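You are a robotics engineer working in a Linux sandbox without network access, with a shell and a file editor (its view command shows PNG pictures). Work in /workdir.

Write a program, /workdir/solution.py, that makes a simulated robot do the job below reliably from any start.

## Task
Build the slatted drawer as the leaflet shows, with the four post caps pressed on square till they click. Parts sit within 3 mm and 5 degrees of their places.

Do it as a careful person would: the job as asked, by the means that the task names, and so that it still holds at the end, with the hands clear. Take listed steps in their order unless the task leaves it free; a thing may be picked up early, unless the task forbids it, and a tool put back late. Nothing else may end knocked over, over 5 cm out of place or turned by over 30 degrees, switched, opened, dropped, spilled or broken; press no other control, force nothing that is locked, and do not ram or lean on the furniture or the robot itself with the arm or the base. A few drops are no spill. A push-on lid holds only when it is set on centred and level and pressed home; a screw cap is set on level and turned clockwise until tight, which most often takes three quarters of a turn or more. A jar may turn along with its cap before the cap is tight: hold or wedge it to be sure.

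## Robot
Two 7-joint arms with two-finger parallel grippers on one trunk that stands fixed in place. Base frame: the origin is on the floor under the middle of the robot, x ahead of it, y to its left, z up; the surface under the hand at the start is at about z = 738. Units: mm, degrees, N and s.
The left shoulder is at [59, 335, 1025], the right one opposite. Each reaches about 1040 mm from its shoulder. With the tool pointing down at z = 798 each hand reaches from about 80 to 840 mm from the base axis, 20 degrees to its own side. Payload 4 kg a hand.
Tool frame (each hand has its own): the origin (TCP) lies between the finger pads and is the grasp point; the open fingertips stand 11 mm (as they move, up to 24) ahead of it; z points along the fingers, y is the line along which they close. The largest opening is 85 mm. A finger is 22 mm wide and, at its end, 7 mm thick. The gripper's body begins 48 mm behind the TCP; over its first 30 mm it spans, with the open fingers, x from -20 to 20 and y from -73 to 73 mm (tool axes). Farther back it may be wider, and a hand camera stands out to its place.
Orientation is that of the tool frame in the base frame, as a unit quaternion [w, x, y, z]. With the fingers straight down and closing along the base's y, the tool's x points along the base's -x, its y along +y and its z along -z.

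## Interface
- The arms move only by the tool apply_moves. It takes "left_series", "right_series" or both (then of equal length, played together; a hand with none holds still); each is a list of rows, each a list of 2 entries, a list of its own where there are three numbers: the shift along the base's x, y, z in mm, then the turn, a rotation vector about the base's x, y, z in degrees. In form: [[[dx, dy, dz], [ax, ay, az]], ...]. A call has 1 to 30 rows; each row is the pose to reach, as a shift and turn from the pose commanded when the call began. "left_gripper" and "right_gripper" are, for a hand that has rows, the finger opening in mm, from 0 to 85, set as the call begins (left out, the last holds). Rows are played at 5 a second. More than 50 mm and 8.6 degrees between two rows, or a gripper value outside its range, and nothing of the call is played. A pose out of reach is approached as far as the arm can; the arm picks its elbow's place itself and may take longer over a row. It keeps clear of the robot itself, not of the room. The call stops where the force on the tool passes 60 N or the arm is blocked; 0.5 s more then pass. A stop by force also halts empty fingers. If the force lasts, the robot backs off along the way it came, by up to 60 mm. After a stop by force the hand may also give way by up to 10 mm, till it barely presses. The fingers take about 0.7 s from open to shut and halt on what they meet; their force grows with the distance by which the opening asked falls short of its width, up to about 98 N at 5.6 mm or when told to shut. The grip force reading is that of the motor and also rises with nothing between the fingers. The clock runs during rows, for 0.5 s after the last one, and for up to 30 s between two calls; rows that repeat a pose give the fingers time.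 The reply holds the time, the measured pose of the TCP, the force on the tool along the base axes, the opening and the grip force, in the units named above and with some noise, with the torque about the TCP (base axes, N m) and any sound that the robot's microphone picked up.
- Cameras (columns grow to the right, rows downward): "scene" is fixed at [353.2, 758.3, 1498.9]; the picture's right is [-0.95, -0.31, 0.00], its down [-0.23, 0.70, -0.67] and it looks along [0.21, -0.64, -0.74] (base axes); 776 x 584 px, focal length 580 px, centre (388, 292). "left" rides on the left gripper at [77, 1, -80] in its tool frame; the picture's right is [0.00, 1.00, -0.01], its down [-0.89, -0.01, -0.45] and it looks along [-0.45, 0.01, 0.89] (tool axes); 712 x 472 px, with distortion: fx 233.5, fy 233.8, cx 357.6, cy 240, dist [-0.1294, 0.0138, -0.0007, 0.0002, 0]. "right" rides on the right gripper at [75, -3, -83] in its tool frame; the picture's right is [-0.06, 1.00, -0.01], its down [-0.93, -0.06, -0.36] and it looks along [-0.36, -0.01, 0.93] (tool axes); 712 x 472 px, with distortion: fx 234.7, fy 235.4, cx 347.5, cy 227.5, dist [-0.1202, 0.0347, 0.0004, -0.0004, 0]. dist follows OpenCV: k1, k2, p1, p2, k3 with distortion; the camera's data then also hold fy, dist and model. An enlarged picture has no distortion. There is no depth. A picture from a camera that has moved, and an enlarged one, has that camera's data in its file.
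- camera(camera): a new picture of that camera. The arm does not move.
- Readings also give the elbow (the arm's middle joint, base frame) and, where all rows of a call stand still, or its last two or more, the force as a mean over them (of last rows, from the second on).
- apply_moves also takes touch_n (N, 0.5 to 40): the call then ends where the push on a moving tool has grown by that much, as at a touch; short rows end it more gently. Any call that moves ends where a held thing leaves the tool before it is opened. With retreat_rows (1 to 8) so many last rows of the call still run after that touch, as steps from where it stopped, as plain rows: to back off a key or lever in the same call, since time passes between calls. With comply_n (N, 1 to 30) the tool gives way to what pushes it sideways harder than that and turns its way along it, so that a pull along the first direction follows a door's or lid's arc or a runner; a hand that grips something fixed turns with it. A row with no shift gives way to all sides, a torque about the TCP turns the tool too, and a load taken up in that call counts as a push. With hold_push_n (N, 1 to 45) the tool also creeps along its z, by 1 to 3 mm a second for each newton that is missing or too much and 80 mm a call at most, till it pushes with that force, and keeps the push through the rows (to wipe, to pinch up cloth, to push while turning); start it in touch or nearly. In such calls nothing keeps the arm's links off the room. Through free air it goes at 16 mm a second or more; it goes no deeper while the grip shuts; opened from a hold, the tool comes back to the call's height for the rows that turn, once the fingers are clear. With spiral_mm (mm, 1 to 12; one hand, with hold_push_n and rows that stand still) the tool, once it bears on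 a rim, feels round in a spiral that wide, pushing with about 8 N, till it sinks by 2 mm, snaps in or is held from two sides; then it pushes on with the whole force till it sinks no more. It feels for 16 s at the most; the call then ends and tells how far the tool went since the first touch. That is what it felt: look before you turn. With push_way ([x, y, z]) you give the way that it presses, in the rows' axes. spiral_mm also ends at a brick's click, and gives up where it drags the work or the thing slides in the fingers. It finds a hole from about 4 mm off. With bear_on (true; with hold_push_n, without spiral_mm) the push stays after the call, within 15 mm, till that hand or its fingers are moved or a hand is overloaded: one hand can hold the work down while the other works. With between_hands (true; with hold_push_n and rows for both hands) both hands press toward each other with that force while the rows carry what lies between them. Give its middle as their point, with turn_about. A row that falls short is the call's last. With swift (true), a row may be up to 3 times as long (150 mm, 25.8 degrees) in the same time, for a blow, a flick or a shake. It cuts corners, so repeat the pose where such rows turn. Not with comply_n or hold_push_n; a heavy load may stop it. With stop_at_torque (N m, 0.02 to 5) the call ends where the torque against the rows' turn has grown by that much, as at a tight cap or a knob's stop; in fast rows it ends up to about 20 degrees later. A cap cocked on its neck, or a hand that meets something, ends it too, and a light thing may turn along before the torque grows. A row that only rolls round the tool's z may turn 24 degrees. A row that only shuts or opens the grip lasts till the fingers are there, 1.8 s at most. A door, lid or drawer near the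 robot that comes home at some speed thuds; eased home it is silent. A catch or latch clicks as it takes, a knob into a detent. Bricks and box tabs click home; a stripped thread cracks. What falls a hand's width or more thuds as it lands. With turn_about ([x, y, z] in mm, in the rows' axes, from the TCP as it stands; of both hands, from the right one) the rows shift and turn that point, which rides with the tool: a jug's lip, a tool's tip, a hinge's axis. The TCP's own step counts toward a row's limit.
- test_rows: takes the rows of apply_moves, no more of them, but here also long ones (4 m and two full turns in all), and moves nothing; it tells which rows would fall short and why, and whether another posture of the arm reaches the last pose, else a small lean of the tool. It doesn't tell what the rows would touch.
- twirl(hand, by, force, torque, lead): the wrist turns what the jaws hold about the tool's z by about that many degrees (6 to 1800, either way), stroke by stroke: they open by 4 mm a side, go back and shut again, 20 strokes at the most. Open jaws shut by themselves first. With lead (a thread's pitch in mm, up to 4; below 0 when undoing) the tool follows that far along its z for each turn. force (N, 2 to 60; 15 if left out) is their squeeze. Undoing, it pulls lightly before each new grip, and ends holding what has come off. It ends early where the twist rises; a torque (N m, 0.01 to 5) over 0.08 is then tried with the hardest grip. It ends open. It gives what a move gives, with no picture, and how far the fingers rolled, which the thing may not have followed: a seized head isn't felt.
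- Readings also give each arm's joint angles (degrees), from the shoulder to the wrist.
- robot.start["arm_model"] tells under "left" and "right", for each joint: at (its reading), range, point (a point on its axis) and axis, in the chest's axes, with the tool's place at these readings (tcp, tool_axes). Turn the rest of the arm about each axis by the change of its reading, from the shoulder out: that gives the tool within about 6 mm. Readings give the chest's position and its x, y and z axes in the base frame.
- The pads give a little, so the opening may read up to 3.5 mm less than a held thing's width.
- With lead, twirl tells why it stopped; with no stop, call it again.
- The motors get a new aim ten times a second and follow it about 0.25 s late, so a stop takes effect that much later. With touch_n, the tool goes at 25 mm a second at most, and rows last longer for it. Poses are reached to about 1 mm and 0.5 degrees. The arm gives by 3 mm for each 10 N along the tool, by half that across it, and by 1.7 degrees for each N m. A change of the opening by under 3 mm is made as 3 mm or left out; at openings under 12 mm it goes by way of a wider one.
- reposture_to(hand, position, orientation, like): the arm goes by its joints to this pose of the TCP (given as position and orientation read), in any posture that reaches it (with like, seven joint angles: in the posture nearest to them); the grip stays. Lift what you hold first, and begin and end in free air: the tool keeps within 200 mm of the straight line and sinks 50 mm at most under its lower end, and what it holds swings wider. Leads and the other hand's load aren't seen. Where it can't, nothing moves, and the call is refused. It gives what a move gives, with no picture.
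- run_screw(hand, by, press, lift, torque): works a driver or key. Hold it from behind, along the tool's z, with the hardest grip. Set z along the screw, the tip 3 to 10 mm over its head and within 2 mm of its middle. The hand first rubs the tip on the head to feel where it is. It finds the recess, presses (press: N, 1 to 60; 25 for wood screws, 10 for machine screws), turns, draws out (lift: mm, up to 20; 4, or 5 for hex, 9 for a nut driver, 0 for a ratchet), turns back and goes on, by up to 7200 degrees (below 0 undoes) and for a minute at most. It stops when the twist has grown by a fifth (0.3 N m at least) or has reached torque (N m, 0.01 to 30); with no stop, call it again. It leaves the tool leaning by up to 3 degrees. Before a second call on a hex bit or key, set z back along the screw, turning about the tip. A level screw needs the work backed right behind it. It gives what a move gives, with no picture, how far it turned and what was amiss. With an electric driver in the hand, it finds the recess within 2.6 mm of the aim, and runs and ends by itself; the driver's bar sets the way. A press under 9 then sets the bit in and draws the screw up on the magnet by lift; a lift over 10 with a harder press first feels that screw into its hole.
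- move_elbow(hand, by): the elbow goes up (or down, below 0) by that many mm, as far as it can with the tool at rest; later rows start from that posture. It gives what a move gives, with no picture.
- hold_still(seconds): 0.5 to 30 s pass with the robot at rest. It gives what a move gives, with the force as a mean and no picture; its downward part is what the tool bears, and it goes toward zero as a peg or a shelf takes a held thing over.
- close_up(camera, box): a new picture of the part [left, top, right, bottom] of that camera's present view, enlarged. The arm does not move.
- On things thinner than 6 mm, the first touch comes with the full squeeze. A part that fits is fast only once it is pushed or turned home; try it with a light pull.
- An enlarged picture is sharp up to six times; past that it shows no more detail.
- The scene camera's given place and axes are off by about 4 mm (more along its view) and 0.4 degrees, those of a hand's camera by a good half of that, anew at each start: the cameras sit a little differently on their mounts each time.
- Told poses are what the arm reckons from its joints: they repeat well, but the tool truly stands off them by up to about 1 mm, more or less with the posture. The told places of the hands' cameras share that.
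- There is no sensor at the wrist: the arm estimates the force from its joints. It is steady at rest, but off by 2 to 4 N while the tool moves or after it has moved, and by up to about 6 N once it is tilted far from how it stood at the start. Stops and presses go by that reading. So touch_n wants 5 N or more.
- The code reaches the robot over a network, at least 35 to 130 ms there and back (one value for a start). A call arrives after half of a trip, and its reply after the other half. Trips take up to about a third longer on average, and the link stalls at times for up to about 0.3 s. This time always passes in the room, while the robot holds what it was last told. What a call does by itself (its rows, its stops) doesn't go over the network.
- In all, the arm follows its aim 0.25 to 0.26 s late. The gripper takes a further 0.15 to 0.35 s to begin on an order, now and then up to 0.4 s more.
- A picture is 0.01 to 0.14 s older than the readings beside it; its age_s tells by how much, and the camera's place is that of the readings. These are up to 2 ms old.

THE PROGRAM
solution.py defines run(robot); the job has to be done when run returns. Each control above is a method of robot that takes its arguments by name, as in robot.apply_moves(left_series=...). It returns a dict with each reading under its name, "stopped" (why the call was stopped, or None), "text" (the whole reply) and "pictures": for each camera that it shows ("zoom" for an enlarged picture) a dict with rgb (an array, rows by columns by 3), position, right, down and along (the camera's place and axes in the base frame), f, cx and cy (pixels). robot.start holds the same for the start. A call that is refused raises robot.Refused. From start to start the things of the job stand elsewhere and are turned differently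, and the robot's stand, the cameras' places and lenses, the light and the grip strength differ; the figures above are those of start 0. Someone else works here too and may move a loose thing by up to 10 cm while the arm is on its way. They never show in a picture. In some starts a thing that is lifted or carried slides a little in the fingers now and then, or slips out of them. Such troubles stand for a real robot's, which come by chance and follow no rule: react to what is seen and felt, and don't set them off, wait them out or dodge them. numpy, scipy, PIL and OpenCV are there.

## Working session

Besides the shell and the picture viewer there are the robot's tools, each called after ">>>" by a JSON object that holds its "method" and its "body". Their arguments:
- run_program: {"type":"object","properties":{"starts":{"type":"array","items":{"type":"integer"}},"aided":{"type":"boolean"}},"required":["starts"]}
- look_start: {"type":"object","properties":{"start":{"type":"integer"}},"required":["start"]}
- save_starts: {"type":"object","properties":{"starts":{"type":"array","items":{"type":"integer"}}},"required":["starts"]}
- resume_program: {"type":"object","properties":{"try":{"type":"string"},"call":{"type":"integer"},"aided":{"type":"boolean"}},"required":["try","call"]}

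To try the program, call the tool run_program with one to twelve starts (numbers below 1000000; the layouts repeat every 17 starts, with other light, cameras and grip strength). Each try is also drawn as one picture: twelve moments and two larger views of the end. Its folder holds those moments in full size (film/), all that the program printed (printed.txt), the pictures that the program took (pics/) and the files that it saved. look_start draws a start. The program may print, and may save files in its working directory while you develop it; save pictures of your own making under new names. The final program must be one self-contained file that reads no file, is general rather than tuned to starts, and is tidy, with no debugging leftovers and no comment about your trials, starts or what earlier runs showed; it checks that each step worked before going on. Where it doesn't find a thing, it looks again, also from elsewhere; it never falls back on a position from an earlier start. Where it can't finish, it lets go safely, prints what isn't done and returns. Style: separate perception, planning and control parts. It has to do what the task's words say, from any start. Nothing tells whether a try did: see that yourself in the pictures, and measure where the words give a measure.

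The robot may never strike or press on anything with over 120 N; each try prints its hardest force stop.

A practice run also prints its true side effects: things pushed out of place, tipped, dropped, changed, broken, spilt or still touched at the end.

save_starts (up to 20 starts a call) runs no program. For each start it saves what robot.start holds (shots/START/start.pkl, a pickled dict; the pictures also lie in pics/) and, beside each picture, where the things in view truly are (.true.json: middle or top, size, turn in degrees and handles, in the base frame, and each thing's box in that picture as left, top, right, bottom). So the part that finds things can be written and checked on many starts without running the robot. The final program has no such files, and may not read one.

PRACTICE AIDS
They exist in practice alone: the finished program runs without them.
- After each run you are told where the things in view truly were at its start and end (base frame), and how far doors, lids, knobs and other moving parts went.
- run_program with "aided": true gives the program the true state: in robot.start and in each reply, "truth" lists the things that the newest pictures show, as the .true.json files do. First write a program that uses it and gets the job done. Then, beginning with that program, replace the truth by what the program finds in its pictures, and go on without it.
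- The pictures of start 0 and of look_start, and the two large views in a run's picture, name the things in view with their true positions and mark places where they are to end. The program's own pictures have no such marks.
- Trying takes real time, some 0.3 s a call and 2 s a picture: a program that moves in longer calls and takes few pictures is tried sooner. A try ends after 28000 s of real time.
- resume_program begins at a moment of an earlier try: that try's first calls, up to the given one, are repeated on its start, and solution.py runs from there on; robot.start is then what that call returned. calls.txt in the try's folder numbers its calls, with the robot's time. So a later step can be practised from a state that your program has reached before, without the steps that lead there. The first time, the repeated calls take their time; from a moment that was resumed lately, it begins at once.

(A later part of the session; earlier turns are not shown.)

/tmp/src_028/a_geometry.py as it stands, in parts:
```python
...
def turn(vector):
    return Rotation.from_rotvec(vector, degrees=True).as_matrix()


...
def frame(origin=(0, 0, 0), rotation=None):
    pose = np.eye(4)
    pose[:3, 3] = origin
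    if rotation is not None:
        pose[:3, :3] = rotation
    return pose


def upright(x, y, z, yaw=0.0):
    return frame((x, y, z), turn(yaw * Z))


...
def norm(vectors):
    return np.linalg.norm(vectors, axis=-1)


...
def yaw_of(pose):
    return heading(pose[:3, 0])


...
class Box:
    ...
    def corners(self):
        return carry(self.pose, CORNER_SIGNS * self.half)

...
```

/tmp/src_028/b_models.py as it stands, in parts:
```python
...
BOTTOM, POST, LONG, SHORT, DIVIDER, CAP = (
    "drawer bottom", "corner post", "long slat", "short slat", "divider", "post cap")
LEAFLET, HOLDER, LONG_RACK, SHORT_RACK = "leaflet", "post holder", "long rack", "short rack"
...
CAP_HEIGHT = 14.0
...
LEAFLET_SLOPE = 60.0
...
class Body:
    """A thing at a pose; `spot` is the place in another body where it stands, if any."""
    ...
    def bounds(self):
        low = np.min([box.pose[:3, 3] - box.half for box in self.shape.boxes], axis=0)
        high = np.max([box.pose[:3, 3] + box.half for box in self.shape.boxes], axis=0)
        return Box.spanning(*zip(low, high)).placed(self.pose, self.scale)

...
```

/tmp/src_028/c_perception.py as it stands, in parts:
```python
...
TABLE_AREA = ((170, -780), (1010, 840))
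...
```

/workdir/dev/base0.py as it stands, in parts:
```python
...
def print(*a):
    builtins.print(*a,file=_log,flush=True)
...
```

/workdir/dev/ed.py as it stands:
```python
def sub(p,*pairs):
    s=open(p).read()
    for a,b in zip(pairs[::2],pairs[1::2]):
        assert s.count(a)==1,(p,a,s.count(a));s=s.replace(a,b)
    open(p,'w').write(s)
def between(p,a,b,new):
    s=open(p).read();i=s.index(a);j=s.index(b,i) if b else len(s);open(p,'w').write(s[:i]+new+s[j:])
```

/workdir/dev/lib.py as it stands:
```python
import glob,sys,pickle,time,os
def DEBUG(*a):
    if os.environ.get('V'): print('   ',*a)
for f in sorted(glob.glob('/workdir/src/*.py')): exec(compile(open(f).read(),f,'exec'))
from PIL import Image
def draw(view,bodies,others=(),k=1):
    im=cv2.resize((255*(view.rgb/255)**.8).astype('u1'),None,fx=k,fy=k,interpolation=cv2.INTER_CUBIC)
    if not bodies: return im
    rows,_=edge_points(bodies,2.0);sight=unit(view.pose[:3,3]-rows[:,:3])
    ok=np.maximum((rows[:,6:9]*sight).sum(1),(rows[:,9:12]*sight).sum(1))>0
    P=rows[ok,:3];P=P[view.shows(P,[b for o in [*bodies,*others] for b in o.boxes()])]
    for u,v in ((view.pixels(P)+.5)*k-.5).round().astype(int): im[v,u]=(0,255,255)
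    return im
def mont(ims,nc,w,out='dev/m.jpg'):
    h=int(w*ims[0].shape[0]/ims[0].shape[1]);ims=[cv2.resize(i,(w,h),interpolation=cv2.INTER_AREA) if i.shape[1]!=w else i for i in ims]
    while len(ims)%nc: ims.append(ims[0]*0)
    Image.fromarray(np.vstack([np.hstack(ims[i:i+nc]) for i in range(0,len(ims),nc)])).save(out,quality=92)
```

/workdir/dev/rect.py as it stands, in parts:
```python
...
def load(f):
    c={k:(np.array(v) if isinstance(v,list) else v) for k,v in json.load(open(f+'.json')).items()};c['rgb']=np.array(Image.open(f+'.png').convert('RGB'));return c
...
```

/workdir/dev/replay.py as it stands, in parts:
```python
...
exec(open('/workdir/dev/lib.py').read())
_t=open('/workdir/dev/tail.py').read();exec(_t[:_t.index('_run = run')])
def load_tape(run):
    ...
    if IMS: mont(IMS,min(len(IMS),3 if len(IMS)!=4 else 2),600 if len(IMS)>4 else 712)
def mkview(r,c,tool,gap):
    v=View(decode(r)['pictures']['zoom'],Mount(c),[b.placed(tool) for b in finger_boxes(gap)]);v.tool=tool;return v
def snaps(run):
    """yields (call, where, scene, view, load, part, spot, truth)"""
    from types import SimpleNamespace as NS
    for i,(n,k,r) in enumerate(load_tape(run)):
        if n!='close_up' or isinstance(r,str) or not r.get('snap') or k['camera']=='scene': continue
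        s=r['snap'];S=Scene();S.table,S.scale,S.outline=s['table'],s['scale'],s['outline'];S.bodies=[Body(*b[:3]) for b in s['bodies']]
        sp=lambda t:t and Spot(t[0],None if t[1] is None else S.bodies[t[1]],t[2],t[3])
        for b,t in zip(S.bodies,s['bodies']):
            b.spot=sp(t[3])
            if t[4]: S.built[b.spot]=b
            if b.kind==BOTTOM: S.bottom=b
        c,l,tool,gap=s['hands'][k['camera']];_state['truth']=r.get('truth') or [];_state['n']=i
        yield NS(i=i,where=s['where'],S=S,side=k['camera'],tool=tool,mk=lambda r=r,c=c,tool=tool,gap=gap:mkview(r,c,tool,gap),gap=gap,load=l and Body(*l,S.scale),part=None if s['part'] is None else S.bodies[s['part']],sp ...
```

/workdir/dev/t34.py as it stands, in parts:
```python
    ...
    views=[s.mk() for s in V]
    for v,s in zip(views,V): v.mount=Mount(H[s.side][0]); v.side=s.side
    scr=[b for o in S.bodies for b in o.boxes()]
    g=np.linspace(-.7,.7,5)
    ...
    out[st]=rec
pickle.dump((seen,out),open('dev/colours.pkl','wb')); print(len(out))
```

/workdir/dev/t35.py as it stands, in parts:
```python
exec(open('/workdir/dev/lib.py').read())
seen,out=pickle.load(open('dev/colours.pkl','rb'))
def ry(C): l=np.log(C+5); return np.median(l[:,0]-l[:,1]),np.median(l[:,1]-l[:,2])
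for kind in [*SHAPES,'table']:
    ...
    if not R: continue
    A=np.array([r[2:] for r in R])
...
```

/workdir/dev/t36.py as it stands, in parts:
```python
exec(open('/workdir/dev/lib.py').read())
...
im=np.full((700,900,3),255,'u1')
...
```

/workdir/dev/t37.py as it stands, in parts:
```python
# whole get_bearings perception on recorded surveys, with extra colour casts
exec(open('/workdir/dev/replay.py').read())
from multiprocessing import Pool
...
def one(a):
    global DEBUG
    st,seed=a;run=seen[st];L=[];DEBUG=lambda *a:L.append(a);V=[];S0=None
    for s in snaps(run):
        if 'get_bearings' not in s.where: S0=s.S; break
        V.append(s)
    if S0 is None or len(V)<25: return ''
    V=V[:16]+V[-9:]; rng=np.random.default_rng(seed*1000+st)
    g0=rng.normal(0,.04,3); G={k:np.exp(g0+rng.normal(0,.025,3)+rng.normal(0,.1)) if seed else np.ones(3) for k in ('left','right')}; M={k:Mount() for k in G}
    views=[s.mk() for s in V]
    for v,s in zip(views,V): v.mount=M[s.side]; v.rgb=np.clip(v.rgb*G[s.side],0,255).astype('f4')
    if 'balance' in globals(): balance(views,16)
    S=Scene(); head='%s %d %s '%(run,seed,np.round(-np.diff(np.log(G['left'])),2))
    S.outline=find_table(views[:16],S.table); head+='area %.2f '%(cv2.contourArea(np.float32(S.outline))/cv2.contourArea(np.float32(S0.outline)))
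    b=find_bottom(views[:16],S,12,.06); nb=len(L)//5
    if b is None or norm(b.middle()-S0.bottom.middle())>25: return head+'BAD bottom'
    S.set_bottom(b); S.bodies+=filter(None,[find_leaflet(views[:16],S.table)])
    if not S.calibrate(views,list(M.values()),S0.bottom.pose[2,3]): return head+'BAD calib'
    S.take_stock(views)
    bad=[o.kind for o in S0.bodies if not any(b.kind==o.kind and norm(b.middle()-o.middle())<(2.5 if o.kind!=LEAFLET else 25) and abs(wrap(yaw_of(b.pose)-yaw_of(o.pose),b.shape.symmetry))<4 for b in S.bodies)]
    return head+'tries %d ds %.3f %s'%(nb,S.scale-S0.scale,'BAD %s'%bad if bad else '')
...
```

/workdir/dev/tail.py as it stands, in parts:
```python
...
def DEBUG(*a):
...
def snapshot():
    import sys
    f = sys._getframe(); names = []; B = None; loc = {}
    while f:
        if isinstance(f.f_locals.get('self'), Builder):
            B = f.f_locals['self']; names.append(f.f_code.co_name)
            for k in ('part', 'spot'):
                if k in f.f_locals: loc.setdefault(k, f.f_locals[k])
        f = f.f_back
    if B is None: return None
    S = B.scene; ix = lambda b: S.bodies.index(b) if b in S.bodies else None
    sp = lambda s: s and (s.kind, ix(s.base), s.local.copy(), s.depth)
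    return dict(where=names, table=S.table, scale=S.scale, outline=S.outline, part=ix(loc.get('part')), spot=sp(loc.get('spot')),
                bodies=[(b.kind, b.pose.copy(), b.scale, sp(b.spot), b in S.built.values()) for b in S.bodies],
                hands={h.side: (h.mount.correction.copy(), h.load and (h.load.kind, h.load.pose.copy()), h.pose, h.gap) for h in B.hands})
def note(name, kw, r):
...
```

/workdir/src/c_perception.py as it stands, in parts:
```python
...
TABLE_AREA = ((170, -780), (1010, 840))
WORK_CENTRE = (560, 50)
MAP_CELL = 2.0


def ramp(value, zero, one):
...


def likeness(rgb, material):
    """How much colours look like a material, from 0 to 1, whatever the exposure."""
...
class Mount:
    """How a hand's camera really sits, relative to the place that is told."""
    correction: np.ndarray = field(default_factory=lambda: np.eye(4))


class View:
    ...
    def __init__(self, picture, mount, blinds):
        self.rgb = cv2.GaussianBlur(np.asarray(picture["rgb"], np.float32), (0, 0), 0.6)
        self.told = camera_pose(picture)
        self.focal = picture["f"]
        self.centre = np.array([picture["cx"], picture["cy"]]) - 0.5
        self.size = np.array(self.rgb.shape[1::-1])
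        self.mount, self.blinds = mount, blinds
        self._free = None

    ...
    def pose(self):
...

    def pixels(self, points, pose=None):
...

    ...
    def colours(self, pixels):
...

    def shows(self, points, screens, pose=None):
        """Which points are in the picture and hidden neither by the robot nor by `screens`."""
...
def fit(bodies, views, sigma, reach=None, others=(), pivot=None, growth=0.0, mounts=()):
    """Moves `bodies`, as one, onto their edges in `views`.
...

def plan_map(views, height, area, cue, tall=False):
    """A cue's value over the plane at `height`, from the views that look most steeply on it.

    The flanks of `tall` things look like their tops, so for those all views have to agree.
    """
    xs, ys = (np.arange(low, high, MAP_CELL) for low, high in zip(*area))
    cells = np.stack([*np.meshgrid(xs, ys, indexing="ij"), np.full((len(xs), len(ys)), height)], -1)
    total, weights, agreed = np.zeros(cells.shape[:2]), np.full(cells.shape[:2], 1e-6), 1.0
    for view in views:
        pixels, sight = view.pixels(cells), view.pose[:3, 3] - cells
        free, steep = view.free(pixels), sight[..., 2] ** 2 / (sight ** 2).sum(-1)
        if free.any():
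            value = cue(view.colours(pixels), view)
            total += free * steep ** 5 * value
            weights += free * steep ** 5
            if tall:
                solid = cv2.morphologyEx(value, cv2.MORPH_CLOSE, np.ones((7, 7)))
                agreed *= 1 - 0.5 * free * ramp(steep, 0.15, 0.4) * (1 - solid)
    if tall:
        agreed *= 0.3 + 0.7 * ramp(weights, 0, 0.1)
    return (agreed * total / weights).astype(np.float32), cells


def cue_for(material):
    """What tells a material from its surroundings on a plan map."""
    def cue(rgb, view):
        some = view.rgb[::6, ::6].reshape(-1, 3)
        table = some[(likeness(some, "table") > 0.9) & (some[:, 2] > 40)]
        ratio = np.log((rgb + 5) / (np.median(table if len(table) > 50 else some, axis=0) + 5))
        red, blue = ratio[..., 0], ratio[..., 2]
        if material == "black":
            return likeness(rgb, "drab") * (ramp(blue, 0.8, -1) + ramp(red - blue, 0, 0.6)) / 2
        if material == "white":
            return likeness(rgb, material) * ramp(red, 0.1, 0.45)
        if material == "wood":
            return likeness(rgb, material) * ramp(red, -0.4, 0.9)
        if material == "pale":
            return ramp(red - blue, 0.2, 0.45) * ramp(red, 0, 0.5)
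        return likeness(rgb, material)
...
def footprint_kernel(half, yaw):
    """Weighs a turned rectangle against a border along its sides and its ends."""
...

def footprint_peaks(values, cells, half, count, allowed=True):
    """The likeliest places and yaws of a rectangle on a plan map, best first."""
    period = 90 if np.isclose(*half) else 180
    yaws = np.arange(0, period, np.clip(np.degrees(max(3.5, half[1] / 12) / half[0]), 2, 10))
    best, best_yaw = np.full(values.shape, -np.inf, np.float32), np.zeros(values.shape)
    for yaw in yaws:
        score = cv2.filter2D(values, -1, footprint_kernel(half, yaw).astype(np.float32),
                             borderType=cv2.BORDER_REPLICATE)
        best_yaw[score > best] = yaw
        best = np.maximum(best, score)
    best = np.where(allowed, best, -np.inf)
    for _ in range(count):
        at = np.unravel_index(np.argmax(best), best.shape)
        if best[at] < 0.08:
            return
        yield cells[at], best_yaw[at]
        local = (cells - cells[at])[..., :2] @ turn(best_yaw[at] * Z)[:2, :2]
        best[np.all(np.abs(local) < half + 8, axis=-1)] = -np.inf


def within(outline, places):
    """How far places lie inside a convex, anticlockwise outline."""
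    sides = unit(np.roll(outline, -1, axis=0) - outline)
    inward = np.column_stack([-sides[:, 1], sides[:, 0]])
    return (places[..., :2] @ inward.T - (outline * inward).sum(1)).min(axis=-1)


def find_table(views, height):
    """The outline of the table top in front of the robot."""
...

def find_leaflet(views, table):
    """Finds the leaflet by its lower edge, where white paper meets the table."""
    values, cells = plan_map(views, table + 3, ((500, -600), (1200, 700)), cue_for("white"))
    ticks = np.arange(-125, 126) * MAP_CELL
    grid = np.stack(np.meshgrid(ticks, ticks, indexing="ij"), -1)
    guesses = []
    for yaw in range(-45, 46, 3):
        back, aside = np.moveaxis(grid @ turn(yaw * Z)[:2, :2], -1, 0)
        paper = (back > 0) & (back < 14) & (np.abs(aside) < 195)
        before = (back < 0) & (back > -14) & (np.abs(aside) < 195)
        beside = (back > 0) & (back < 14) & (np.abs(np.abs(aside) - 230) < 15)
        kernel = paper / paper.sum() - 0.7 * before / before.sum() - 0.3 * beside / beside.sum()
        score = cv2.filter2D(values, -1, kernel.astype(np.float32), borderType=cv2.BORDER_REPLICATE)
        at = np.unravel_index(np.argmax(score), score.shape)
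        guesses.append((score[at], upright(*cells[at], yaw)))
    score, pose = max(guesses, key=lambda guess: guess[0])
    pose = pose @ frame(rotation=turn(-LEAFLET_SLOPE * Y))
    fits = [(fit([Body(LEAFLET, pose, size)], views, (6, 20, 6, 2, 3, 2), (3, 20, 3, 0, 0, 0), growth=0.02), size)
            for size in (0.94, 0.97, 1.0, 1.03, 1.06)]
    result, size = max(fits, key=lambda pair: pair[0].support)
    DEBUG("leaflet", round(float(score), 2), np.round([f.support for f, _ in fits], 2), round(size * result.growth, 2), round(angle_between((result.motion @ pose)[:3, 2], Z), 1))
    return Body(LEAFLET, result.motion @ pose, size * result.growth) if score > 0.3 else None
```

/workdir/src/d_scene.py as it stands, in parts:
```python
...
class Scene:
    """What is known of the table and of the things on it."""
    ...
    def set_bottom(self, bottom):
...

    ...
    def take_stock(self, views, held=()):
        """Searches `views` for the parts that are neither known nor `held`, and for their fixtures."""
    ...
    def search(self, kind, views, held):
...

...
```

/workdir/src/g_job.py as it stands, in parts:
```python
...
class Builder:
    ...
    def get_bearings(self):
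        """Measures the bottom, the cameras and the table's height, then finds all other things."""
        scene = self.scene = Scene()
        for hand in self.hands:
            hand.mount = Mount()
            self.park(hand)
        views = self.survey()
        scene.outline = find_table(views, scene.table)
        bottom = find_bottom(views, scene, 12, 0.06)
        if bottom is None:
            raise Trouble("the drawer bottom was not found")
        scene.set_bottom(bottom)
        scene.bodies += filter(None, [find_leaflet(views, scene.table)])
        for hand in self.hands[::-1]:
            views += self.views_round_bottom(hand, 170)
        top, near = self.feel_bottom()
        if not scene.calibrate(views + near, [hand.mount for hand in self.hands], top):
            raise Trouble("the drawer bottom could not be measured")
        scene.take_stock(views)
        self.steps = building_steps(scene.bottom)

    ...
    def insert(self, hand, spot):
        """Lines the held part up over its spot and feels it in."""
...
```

```bash
cd /workdir && python3 - <<'E'
import sys; sys.path.insert(0,'dev')
from ed import *
p='src/c_perception.py'; g='src/g_job.py'
sub(p,'''    """How a hand's camera really sits, relative to the place that is told."""
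    correction: np.ndarray = field(default_factory=lambda: np.eye(4))
''','''    """How a hand's camera really sits, relative to the place that is told, and its colour balance."""
    correction: np.ndarray = field(default_factory=lambda: np.eye(4))
    gains: np.ndarray = field(default_factory=lambda: np.ones(3, np.float32))
''','np.float32), (0, 0), 0.6)','np.float32), (0, 0), 0.6) * mount.gains',
'WORK_CENTRE = (560, 50)\n','WORK_CENTRE = (560, 50)\nTABLE_TINT = (-0.08, 0, 0.1)    # logarithms of its red, green and blue, less that of green\n',
'''def plan_map(''','''def balance_colours(views, height):
    """Takes each camera's colour cast out of its pictures, by the blue-grey of the table."""
    x, y = np.mgrid[-200:200:15, -550:550:15]
    points = np.dstack([x + WORK_CENTRE[0], y + WORK_CENTRE[1], np.full(x.shape, height)])
    for mount in dict.fromkeys(view.mount for view in views):
        own = [view for view in views if view.mount is mount]
        log = np.log(np.vstack([view.colours(view.pixels(points))[view.shows(points, [])] for view in own]) + 5)
        warmth = log[:, 0] - log[:, 2]
        bare = log[warmth <= np.median(warmth)]
        mount.gains = np.float32(np.exp(TABLE_TINT - np.median(bare - bare[:, 1:2], axis=0)))
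        for view in own:
            view.rgb *= mount.gains


def plan_map(''')
sub(g,"        scene.outline = find_table","        balance_colours(views, scene.table)\n        scene.outline = find_table")
sub('dev/t37.py',"    if 'balance' in globals(): balance(views,16)\n","    balance_colours(views[:16],738.)\n    for v in views[16:]: v.rgb*=v.mount.gains\n")
sub('dev/t34.py',"    for v,s in zip(views,V): v.mount=Mount(H[s.side][0]); v.side=s.side\n","    M={k:Mount(H[k][0]) for k in H}\n    for v,s in zip(views,V): v.mount=M[s.side]; v.side=s.side\n    balance_colours(views[:16],738.)\n    for v in views[16:]: v.rgb*=v.mount.gains\n    GG.append(np.log(M['left'].gains))\n","out={}\n","out={};GG=[]\n","print(len(out))","print(len(out),np.mean(GG,0),np.std(GG,0))")
sub('dev/tail.py',"h.pose, h.gap) for h in B.hands})","h.pose, h.gap) for h in B.hands}, gains={h.side: h.mount.gains for h in B.hands})")
sub('dev/replay.py',"def mkview(r,c,tool,gap):","def mkview(r,c,tool,gap,g=None):","Mount(c),","Mount(c) if g is None else Mount(c,g),","gap=gap:mkview(r,c,tool,gap)","gap=gap,g=s.get('gains',{}).get(k['camera']):mkview(r,c,tool,gap,g)")
E
OMP_NUM_THREADS=1 python3 dev/t34.py | tail -3; OMP_NUM_THREADS=1 python3 dev/t35.py | cut -c1-85; python3 dev/t36.py
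```

```text
67 [ 0.0317279  0.        -0.0007642] [0.07131232 0.         0.06700849]
drawer bottom  red 0.21±0.06 yel 0.51±0.13 like [0.63 0.72 0.95 1.  ] sd rel table [0
corner post    red 0.60±0.10 yel 0.42±0.18 like [0.77 0.85 0.91 0.97] sd rel table [0
long slat      red 0.34±0.08 yel 0.79±0.27 like [0.41 0.6  0.7  0.89] sd rel table [0
short slat     red 0.40±0.09 yel 1.03±0.30 like [0.6  0.76 0.88 0.97] sd rel table [0
divider        red -0.53±0.09 yel 0.44±0.09 like [0.68 0.76 0.84 0.93] sd rel table [
post cap       red 0.05±0.04 yel 0.00±0.04 like [0.53 0.58 0.66 0.86] sd rel table [0
post holder    red 0.35±0.07 yel 0.78±0.22 like [0.71 0.77 0.95 0.99] sd rel table [0
long rack      red 0.44±0.08 yel 0.46±0.13 like [0.62 0.7  0.79 0.88] sd rel table [0
short rack     red 0.44±0.07 yel 0.52±0.14 like [0.56 0.63 0.78 0.9 ] sd rel table [0
leaflet        red 0.07±0.04 yel 0.08±0.05 like [0.56 0.65 0.66 0.75] sd rel table [0
table          red -0.05±0.02 yel -0.08±0.01 like [0.76 0.78 0.9  0.96] sd rel table 
```

View /workdir/dev/m.jpg

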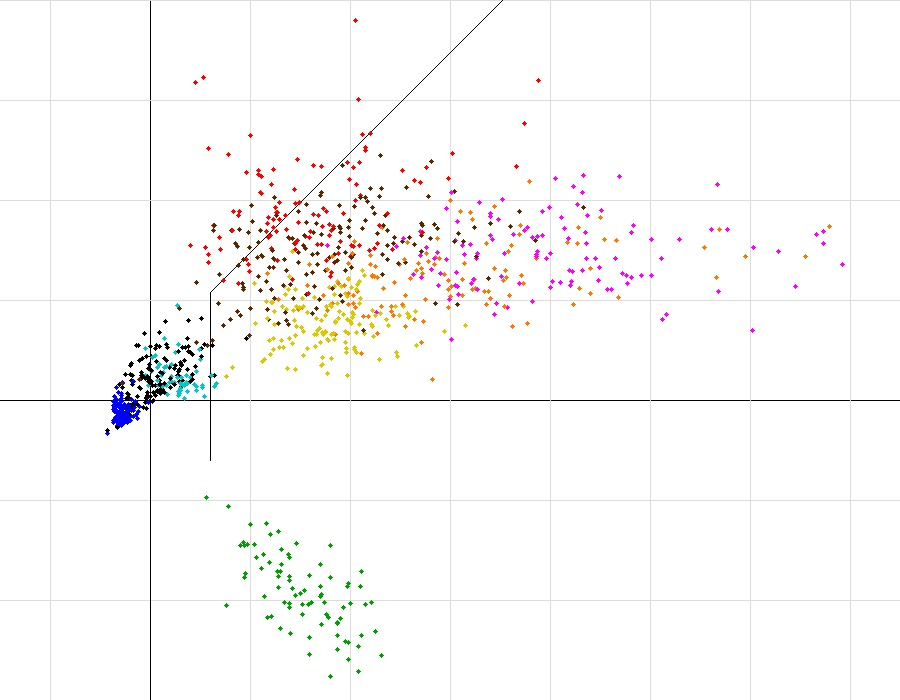

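```bash
cd /workdir && sed -i 's/TABLE_TINT = (-0.08, 0, 0.1)    #/TABLE_TINT = (-0.1, 0, 0.1)     #/' src/c_perception.py && grep -n "TABLE_TINT\|balance_colours" src/* && cat > dev/t38.py <<'E'
exec(open('/workdir/dev/replay.py').read())
from multiprocessing import Pool
seen,_=pickle.load(open('dev/colours.pkl','rb'))
def one(st):
    global DEBUG
    run=seen[st];L=[];DEBUG=lambda *a:L.append(a);V=[]
    for s in snaps(run):
        if 'get_bearings' not in s.where or len(V)==16: break
        V.append(s)
    if len(V)<16: return None
    M={k:Mount() for k in ('left','right')}; views=[s.mk() for s in V]
    for v,s in zip(views,V): v.mount=M[s.side]
    balance_colours(views,738.); b=find_leaflet(views,738.); A=((500, -600), (1200, 700)); im=None
    if L[-1][1]<.6:
        val=plan_map(views,741,A,cue_for('white'))[0]
        rgb=np.dstack([plan_map(views,741,A,lambda rgb,view:rgb[...,k])[0] for k in range(3)])
        im=np.hstack([np.clip(rgb,0,255)[::-1,::-1],np.dstack([255*val[::-1,::-1]]*3)]).astype('u1')
    return st,L[-1][1],float(max(L[-1][2])),b and (b.pose[:2,3].round().tolist(),round(yaw_of(b.pose))),im
with Pool(2) as P: R=[r for r in P.map(one,sorted(seen)) if r]
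for k in range(17): print(k,*['%d:%.2f/%.2f%s'%(*r[:3],r[3] and '(%d %d %d)'%(*r[3][0],r[3][1])) for r in R if r[0]%17==k])
W=sorted([r for r in R if r[4] is not None],key=lambda r:r[1])[:3]; print([r[0] for r in W])
if W: mont([r[4] for r in W],1,1300)
E
time OMP_NUM_THREADS=1 python3 dev/t38.py
```

```text
src/c_perception.py:9:TABLE_TINT = (-0.1, 0, 0.1)     # logarithms of its red, green and blue, less that of green
src/c_perception.py:408:def balance_colours(views, height):
src/c_perception.py:417:        mount.gains = np.float32(np.exp(TABLE_TINT - np.median(bare - bare[:, 1:2], axis=0)))
src/g_job.py:108:        balance_colours(views, scene.table)
0 0:0.90/0.99(775 -31 -6) 102:0.44/0.97(775 -33 -6) 204:0.78/0.98(772 -33 -6) 238:0.57/0.98(772 -33 -6) 255:0.93/0.98(774 -32 -6)
1 1:0.72/0.97(750 52 0) 205:0.88/0.89(751 54 0) 256:0.79/0.94(750 40 0)
2 104:0.88/0.98(766 233 11) 206:0.90/0.99(764 233 11) 257:0.88/0.90(760 235 11) 274:0.65/0.94(761 233 11)
3 207:0.79/0.96(804 -90 12) 258:0.42/0.88(804 -77 12)
4 4:0.78/0.97(578 -126 6) 106:0.69/0.95(578 -137 6) 208:0.73/0.94(579 -126 6) 225:0.74/0.98(582 -131 7) 276:0.88/0.93(580 -137 6)
5 5:0.71/0.91(765 29 10) 107:0.82/0.90(765 26 9) 209:0.83/0.91(763 30 9) 260:0.77/0.90(763 29 9)
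6 108:0.86/0.98(726 -140 -13) 210:0.80/0.99(730 -143 -13) 261:0.64/0.94(732 -141 -12)
7 7:0.76/0.96(756 16 -22) 109:0.53/0.89(748 14 -23) 211:0.84/0.98(753 19 -23) 262:0.79/0.96(751 15 -23)
8 8:0.86/0.99(727 0 11) 212:0.86/0.96(730 -7 11) 263:0.84/0.96(726 -6 12)
9 9:0.29/0.18None 111:0.78/0.91(804 49 -3) 213:0.77/0.95(804 48 -3) 230:0.43/0.97(808 50 -3) 281:0.73/0.87(808 51 -3)
10 10:0.95/0.99(823 45 6) 214:0.89/0.99(823 47 6) 231:0.56/0.98(823 41 6) 282:0.83/0.98(826 43 6)
11 11:0.72/0.96(766 139 10) 113:0.37/0.98(764 143 10) 215:0.73/0.97(770 136 10) 232:0.79/0.97(765 139 10) 283:0.74/0.98(768 139 10)
12 12:0.66/0.82(663 -6 -17) 114:0.78/0.95(652 -44 -17) 216:0.79/0.87(653 -33 -17) 233:0.76/0.94(653 -45 -17) 284:0.79/0.92(648 -47 -17)
13 13:0.79/0.92(765 -215 -6) 217:0.82/0.94(772 -216 -7) 234:0.78/0.97(768 -213 -6) 285:0.71/0.99(766 -215 -5)
14 14:0.75/0.96(736 107 4) 116:0.39/0.92(741 118 4) 218:0.79/0.95(740 116 4) 269:0.60/0.91(742 118 5)
15 117:0.85/0.98(839 -112 -19) 219:0.45/0.98(836 -116 -19) 236:0.86/0.96(838 -112 -20) 253:0.86/0.98(837 -117 -20) 287:0.60/0.96(838 -112 -19)
16 118:0.83/0.97(700 -95 3) 220:0.86/0.97(702 -100 3) 271:0.43/0.94(701 -92 3)
[9, 113, 116]
real	0m57.318s
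user	1m42.922s
sys	0m4.522s
```

View /workdir/dev/m.jpg

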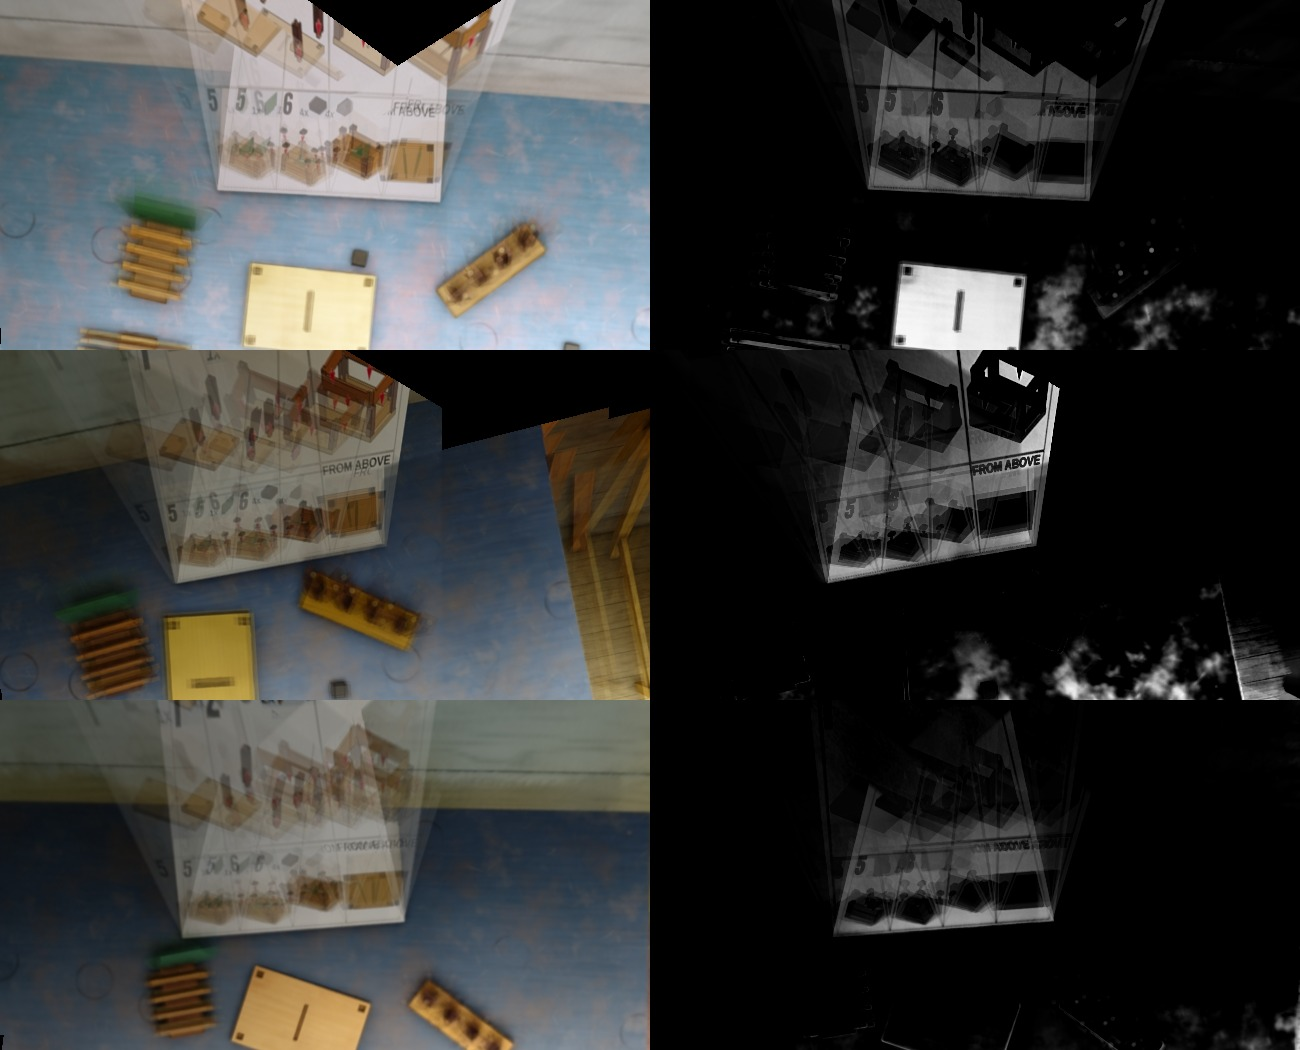

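```bash
cd /workdir && python3 - <<'E'
import sys; sys.path.insert(0,'dev')
from ed import *
p='src/c_perception.py'
sub(p,"likeness(rgb, material) * ramp(red, 0.1, 0.45)","likeness(rgb, material) * ramp(red, -0.35, 0.45)")
between(p,'def footprint_peaks(','def within(','''def peaks(values, cells, kernels, half, count, allowed=True):
    """The places and yaws at which `kernels` answer most on a plan map, best first and `half` apart."""
    best, best_yaw = np.full(values.shape, -np.inf, np.float32), np.zeros(values.shape)
    for yaw, kernel in kernels.items():
        score = cv2.filter2D(values, -1, kernel.astype(np.float32), borderType=cv2.BORDER_REPLICATE)
        best_yaw[score > best] = yaw
        best = np.maximum(best, score)
    best = np.where(allowed, best, -np.inf)
    for _ in range(count):
        at = np.unravel_index(np.argmax(best), best.shape)
        if best[at] < 0.08:
            return
        yield cells[at], best_yaw[at]
        local = (cells - cells[at])[..., :2] @ turn(best_yaw[at] * Z)[:2, :2]
        best[np.all(np.abs(local) < half, axis=-1)] = -np.inf


def footprint_peaks(values, cells, half, count, allowed):
    """The likeliest places and yaws of a rectangle on a plan map, best first."""
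    period = 90 if np.isclose(*half) else 180
    yaws = np.arange(0, period, np.clip(np.degrees(max(3.5, half[1] / 12) / half[0]), 2, 10))
    return peaks(values, cells, {yaw: footprint_kernel(half, yaw) for yaw in yaws}, half + 8, count, allowed)


''')
between(p,'def find_leaflet(',None,'''def leaflet_kernel(yaw):
    """Weighs a strip of paper against the table in front of it and at its ends."""
    ticks = np.arange(-125, 126) * MAP_CELL
    grid = np.stack(np.meshgrid(ticks, ticks, indexing="ij"), -1)
    back, aside = np.moveaxis(grid @ turn(yaw * Z)[:2, :2], -1, 0)
    paper = (back > 0) & (back < 14) & (np.abs(aside) < 195)
    before = (back < 0) & (back > -14) & (np.abs(aside) < 195)
    beside = (back > 0) & (back < 14) & (np.abs(np.abs(aside) - 230) < 15)
    return paper / paper.sum() - 0.7 * before / before.sum() - 0.3 * beside / beside.sum()


def find_leaflet(views, table):
    """Finds the leaflet by its lower edge, where white paper meets the table."""
    values, cells = plan_map(views, table + 3, ((500, -600), (1200, 700)), cue_for("white"))
    kernels, best, best_support = {yaw: leaflet_kernel(yaw) for yaw in range(-45, 46, 3)}, None, 0.5
    for place, yaw in peaks(values, cells, kernels, (20, 300), 6):
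        pose = upright(*place, yaw) @ frame(rotation=turn(-LEAFLET_SLOPE * Y))
        for size in (0.94, 0.97, 1.0, 1.03, 1.06):
            result = fit([Body(LEAFLET, pose, size)], views, (6, 20, 6, 2, 3, 2), (3, 20, 3, 0, 0, 0), growth=0.02)
            if result.support > best_support:
                best, best_support = Body(LEAFLET, result.motion @ pose, size * result.growth), result.support
        DEBUG("leaflet", np.round(place), round(best_support, 2))
        if best_support > 0.75:
            break
    return best
''')
between('dev/t38.py',"    if L[-1][1]<.6","with Pool","    return st,len(L),L[-1][2],b and (b.pose[:2,3].round().tolist(),round(yaw_of(b.pose))),im\n")
sub('dev/t38.py',"%d:%.2f/","%d:%d/")
E
time OMP_NUM_THREADS=1 python3 dev/t38.py; OMP_NUM_THREADS=1 python3 dev/t37.py "[2]" "[9,111,116,209,214,215,217,219,281,285,13,276,218,220]"
```

```text
0 0:1/0.99(775 -31 -6) 102:1/0.97(775 -33 -6) 204:1/0.98(772 -33 -6) 238:1/0.98(772 -33 -6) 255:1/0.98(774 -32 -6)
1 1:1/0.97(750 52 0) 205:1/0.89(751 54 0) 256:1/0.94(750 40 0)
2 104:1/0.96(763 231 11) 206:1/0.99(764 233 11) 257:1/0.90(760 235 11) 274:1/0.94(761 233 11)
3 207:1/0.96(804 -90 12) 258:1/0.88(806 -92 12)
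4 4:1/0.96(578 -126 6) 106:1/0.95(578 -137 6) 208:1/0.94(579 -126 6) 225:1/0.98(582 -131 7) 276:1/0.95(579 -126 6)
5 5:1/0.91(765 29 10) 107:1/0.90(765 26 9) 209:1/0.91(763 29 9) 260:1/0.90(763 29 9)
6 108:1/0.98(726 -140 -13) 210:1/0.99(730 -143 -13) 261:1/0.95(730 -143 -12)
7 7:1/0.96(753 15 -22) 109:1/0.90(748 14 -23) 211:1/0.98(753 19 -23) 262:1/0.96(751 15 -23)
8 8:1/0.99(727 0 11) 212:1/0.96(730 -7 11) 263:1/0.96(726 -6 12)
9 9:1/0.93(806 49 -3) 111:1/0.91(804 49 -3) 213:1/0.95(804 48 -3) 230:1/0.97(808 50 -3) 281:1/0.87(808 51 -3)
10 10:1/0.99(823 45 6) 214:1/0.99(823 47 6) 231:1/0.98(823 41 6) 282:1/0.98(826 43 6)
11 11:1/0.90(770 142 11) 113:1/0.98(767 141 10) 215:1/0.96(771 136 10) 232:1/0.97(765 139 10) 283:1/0.96(767 143 10)
12 12:1/0.83(662 -9 -17) 114:1/0.95(652 -44 -17) 216:1/0.88(653 -33 -17) 233:1/0.94(653 -45 -17) 284:1/0.85(647 -51 -17)
13 13:1/0.95(761 -211 -6) 217:1/0.94(772 -216 -7) 234:1/0.97(768 -213 -6) 285:1/0.99(766 -215 -5)
14 14:1/0.96(736 107 4) 116:1/0.92(741 118 4) 218:1/0.95(740 116 4) 269:1/0.91(742 119 5)
15 117:1/0.98(839 -112 -19) 219:1/0.98(836 -116 -19) 236:1/0.96(838 -112 -20) 253:1/0.98(837 -117 -20) 287:1/0.96(838 -112 -19)
16 118:1/0.97(700 -95 3) 220:1/0.97(702 -100 3) 271:1/0.94(701 -92 3)
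[]
017_start9 2 [ 0.13 -0.16] area 1.23 tries 1 ds -0.000 
014_start111 2 [ 0.05 -0.12] area 1.01 tries 1 ds -0.000 BAD ['long rack']
014_start116 2 [-0.09  0.07] area 1.03 tries 1 ds 0.000 BAD ['post cap']
026_start209 2 [ 0.1  -0.12] area 1.00 tries 1 ds -0.000 
025_start214 2 [ 0.1 -0.1] area 0.91 tries 1 ds -0.000 
025_start215 2 [ 0.04 -0.04] area 1.02 tries 1 ds -0.000 
025_start217 2 [ 0.06 -0.14] area 0.79 tries 1 ds -0.000 
027_start219 2 [-0.08  0.09] area 1.02 tries 1 ds -0.000 
029_start281 2 [0.12 0.02] area 1.07 tries 1 ds 0.001 
029_start285 2 [ 0.14 -0.09] area 1.00 tries 1 ds 0.001 
017_start13 2 [-0.03 -0.04] area 1.03 tries 1 ds -0.000 
029_start276 2 [ 0.12 -0.16] area 1.22 tries 1 ds 0.001 
025_start218 2 [-0.03  0.12] area 0.85 tries 1 ds -0.000 
025_start220 2 [0.02 0.06] area 0.94 tries 1 ds 0.000 
real	0m52.021s
user	1m34.274s
sys	0m2.890s
```

```bash
cd /workdir && cat > dev/t39.py <<'E'
exec(open('/workdir/dev/replay.py').read())
seen,_=pickle.load(open('dev/colours.pkl','rb')); ims=[]
for st in eval(sys.argv[1]):
    V=[]
    for s in snaps(seen[st]):
        if 'get_bearings' not in s.where: S0=s.S; H=s.raw['hands']; break
        V.append(s)
    M={k:Mount(H[k][0]) for k in H}; views=[s.mk() for s in V]
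    for v,s in zip(views,V): v.mount=M[s.side]
    balance_colours(views[:16],738.)
    for v in views[16:]: v.rgb*=v.mount.gains
    S=Scene(); S.outline=find_table(views[:16],738.)
    im=np.clip(np.dstack([plan_map(views[:16],745,TABLE_AREA,lambda rgb,view:rgb[...,k])[0] for k in range(3)]),0,255).astype('u1')
    px=lambda P:np.int32((np.array(P)[:,:2]-TABLE_AREA[0])/2)[:,::-1].copy()
    if st in (111,116): S.set_bottom(S0.bottom); S.bodies+=[find_leaflet(views[:16],738.)]; S.take_stock(views)
    for sc,c in ((S0,(255,0,0)),(S,(0,255,0))):
        cv2.polylines(im,[px(sc.outline)],True,c)
        for b in sc.bodies:
            if b.kind in (CAP,LONG_RACK): cv2.polylines(im,[cv2.convexHull(px(b.bounds().corners()))],True,c)
    ims.append(im[::-1,::-1])
mont(ims,2,700)
E
OMP_NUM_THREADS=1 python3 dev/t39.py "[111,116,217,218,9,276]"
```

```text
(no output)
```

View /workdir/dev/m.jpg

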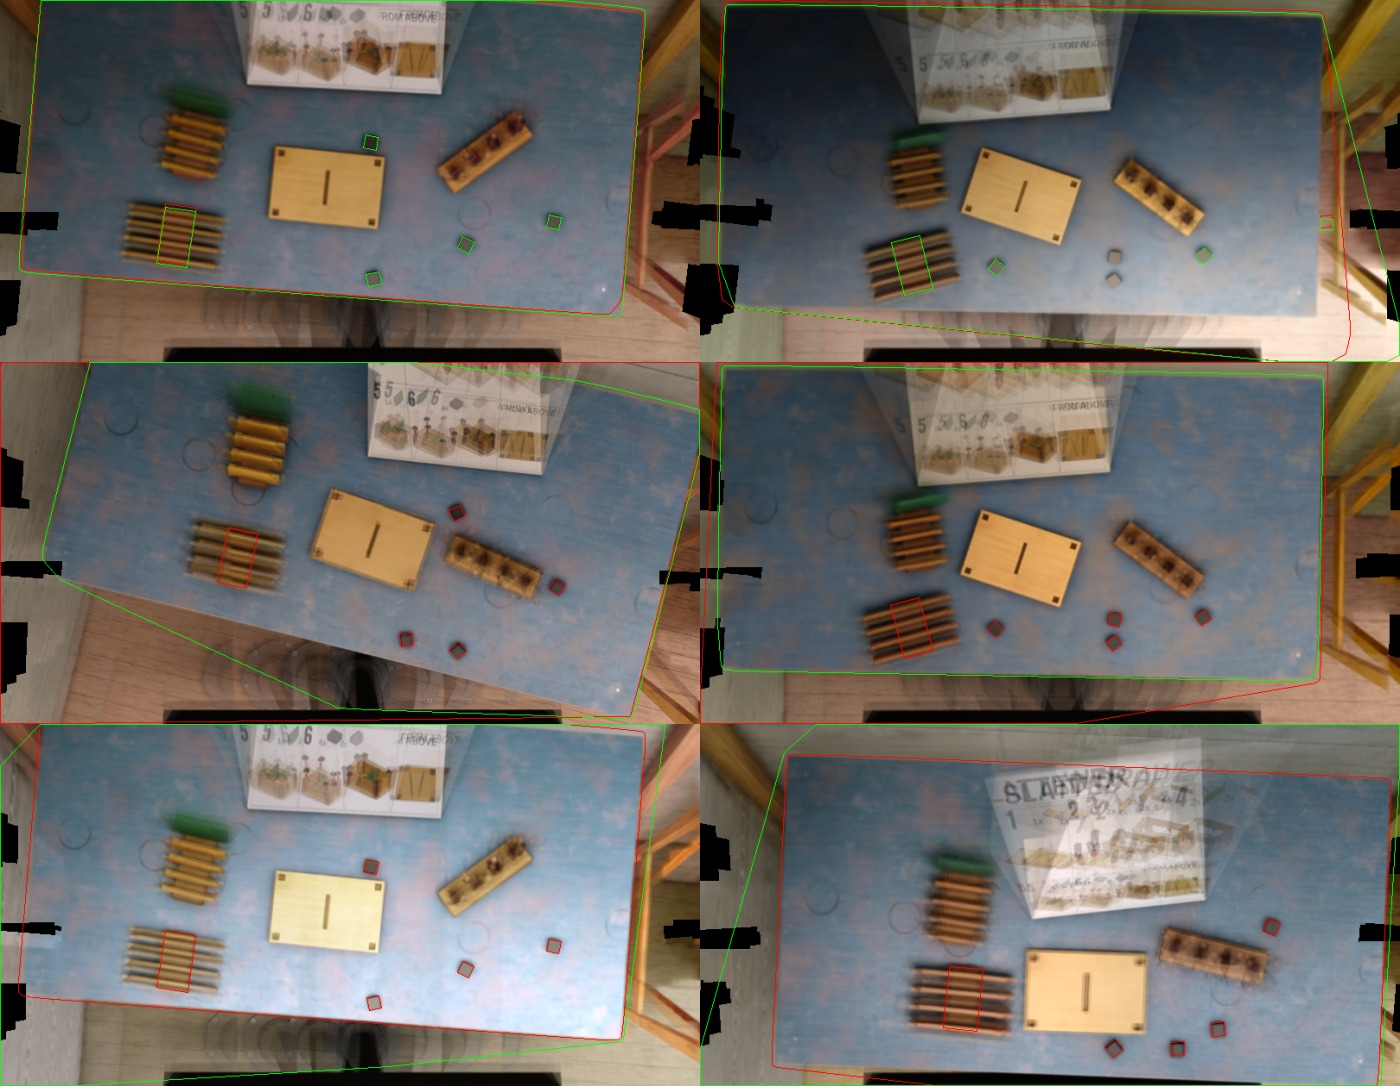

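```bash
cd /workdir && grep -E "TROUBLE|END|admit" runs/014_start116/log.txt | cut -c1-120; cat runs/014_start116/printed.txt; cat > dev/t40.py <<'E'
exec(open('/workdir/dev/replay.py').read())
seen,_=pickle.load(open('dev/colours.pkl','rb'))
def first_survey(st):
    V=[];S0=None
    for s in snaps(seen[st]):
        if 'get_bearings' not in s.where: S0=s.S; H=s.raw['hands']; break
        V.append(s)
    if len(V)<25 or S0 is None: return None,None
    V=V[-25:]; M={k:Mount(H[k][0]) for k in H}; views=[s.mk() for s in V]
    for v,s in zip(views,V): v.mount=M[s.side]
    balance_colours(views[:16],738.)
    for v in views[16:]: v.rgb*=v.mount.gains
    S0.outline=find_table(views[:16],738.)
    return views,S0
E
cat > dev/t41.py <<'E'
exec(open('/workdir/dev/t40.py').read())
views,S=first_survey(116); A=((250,-420),(550,220)); h=S.table+CAP_HEIGHT*S.scale
val,cells=plan_map(views,h,A,cue_for('black'))
rgb=np.dstack([plan_map(views,h,A,lambda rgb,view:rgb[...,k])[0] for k in range(3)])
ims=[cv2.resize(np.clip(x,0,255).astype('u1')[::-1,::-1],(712,334)) for x in (rgb,np.dstack([400*val]*3))]
c=np.array([390,-122,h]); vs=sorted([v for v in views if v.shows(c[None],[])[0]],key=lambda v:norm(v.pose[:3,3]-c))
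cr=[cv2.resize(cv2.getRectSubPix(np.clip(v.rgb,0,255).astype('u1'),(100,94),tuple(v.pixels(c))),(178,167),interpolation=cv2.INTER_CUBIC) for v in vs[:16]]
while len(cr)<16: cr.append(cr[0]*0)
ims+=[np.vstack([np.hstack(cr[k:k+4]),np.hstack(cr[k+4:k+8])]) for k in (0,8)]
mont(ims,2,712)
_log=sys.stdout
S.bodies=[b for b in S.bodies if b.kind!=CAP]; S.search(CAP,views,())
E
OMP_NUM_THREADS=1 python3 dev/t41.py | cut -c12-
```

```text
269  541.0 TROUBLE a post cap is not where it was seen
304  584.8 TROUBLE no long slat can be taken to its place
340  637.4 TROUBLE no long slat can be taken to its place
374  680.8 TROUBLE no long slat can be taken to its place
375  688.5 END cpu 62 n=15 worst shift 357.5 post cap yaw 37 post cap tilt 0 corner post
Not done: no long slat can be taken to its place. Not in place: 1 x long slat, 4 x post cap
find post cap [764. 774. 744.] 80 0.17 0.09 [1.5 2.4]
find post cap [ 520. -612.  744.] 80 0.73 0.62 [0.6 0.7]
find post cap [ 374. -612.  744.] 0 0.66 0.66 [0.6 0.6]
find post cap [ 466. -610.  744.] 0 0.64 0.52 [0.6 0.6]
find post cap [ 488. -612.  744.] 10 0.79 0.72 [0.6 0.6]
find post cap [678. 754. 744.] 80 0.51 0.46 [1.6 1.2]
find post cap [382. 400. 744.] 80 0.61 0.53 [0.6 0.7]
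find post cap [550. 388. 744.] 50 0.71 0.67 [0.4 0.4]
find post cap [350. 394. 744.] 80 0.6 0.49 [0.6 0.7]
find post cap [ 370. -652.  744.] 40 0.51 0.43 [1.1 0.6]
find post cap [412. 408. 744.] 70 0.49 0.48 [0.4 0.5]
find post cap [ 544. -612.  744.] 10 0.6 0.51 [0.6 0.6]
find post cap [654. 394. 744.] 20 0.61 0.59 [0.6 0.5]
find post cap [438. 306. 744.] 50 0.48 0.43 [0.3 0.3]
find post cap [376. 290. 744.] 40 0.57 0.44 [0.3 0.4]
find post cap [ 398. -744.  744.] 10 0.45 0.3 [0.8 1.5]
find post cap [392. 154. 744.] 50 0.94 0.93 [0.1 0.2]
find post cap [600. 282. 744.] 10 0.44 0.43 [0.4 0.3]
find post cap [408. 296. 744.] 50 0.41 0.38 [0.3 0.4]
find post cap [376. 424. 744.] 40 0.55 0.43 [0.5 0.6]
find post cap [582. 394. 744.] 60 0.6 0.57 [0.6 0.6]
find post cap [ 420. -326.  744.] 30 0.96 0.94 [0.3 0.2]
find post cap [632. 790. 744.] 60 0.5 0.29 [1.1 1.3]
find post cap [ 502. -656.  744.] 30 0.39 0.31 [1.2 1.1]
find post cap [798. 774. 744.] 70 0.19 0.12 [1.5 1.8]
find post cap [344. 418. 744.] 40 0.6 0.54 [0.6 0.7]
find post cap [878. 770. 744.] 10 0.25 0.15 [1.7 1. ]
find post cap [470. 320. 744.] 50 0.32 0.31 [0.4 0.4]
find post cap [964. 780. 744.] 40 0.51 0.41 [1.4 0.6]
find post cap [614. 396. 744.] 50 0.67 0.64 [0.5 0.4]
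```

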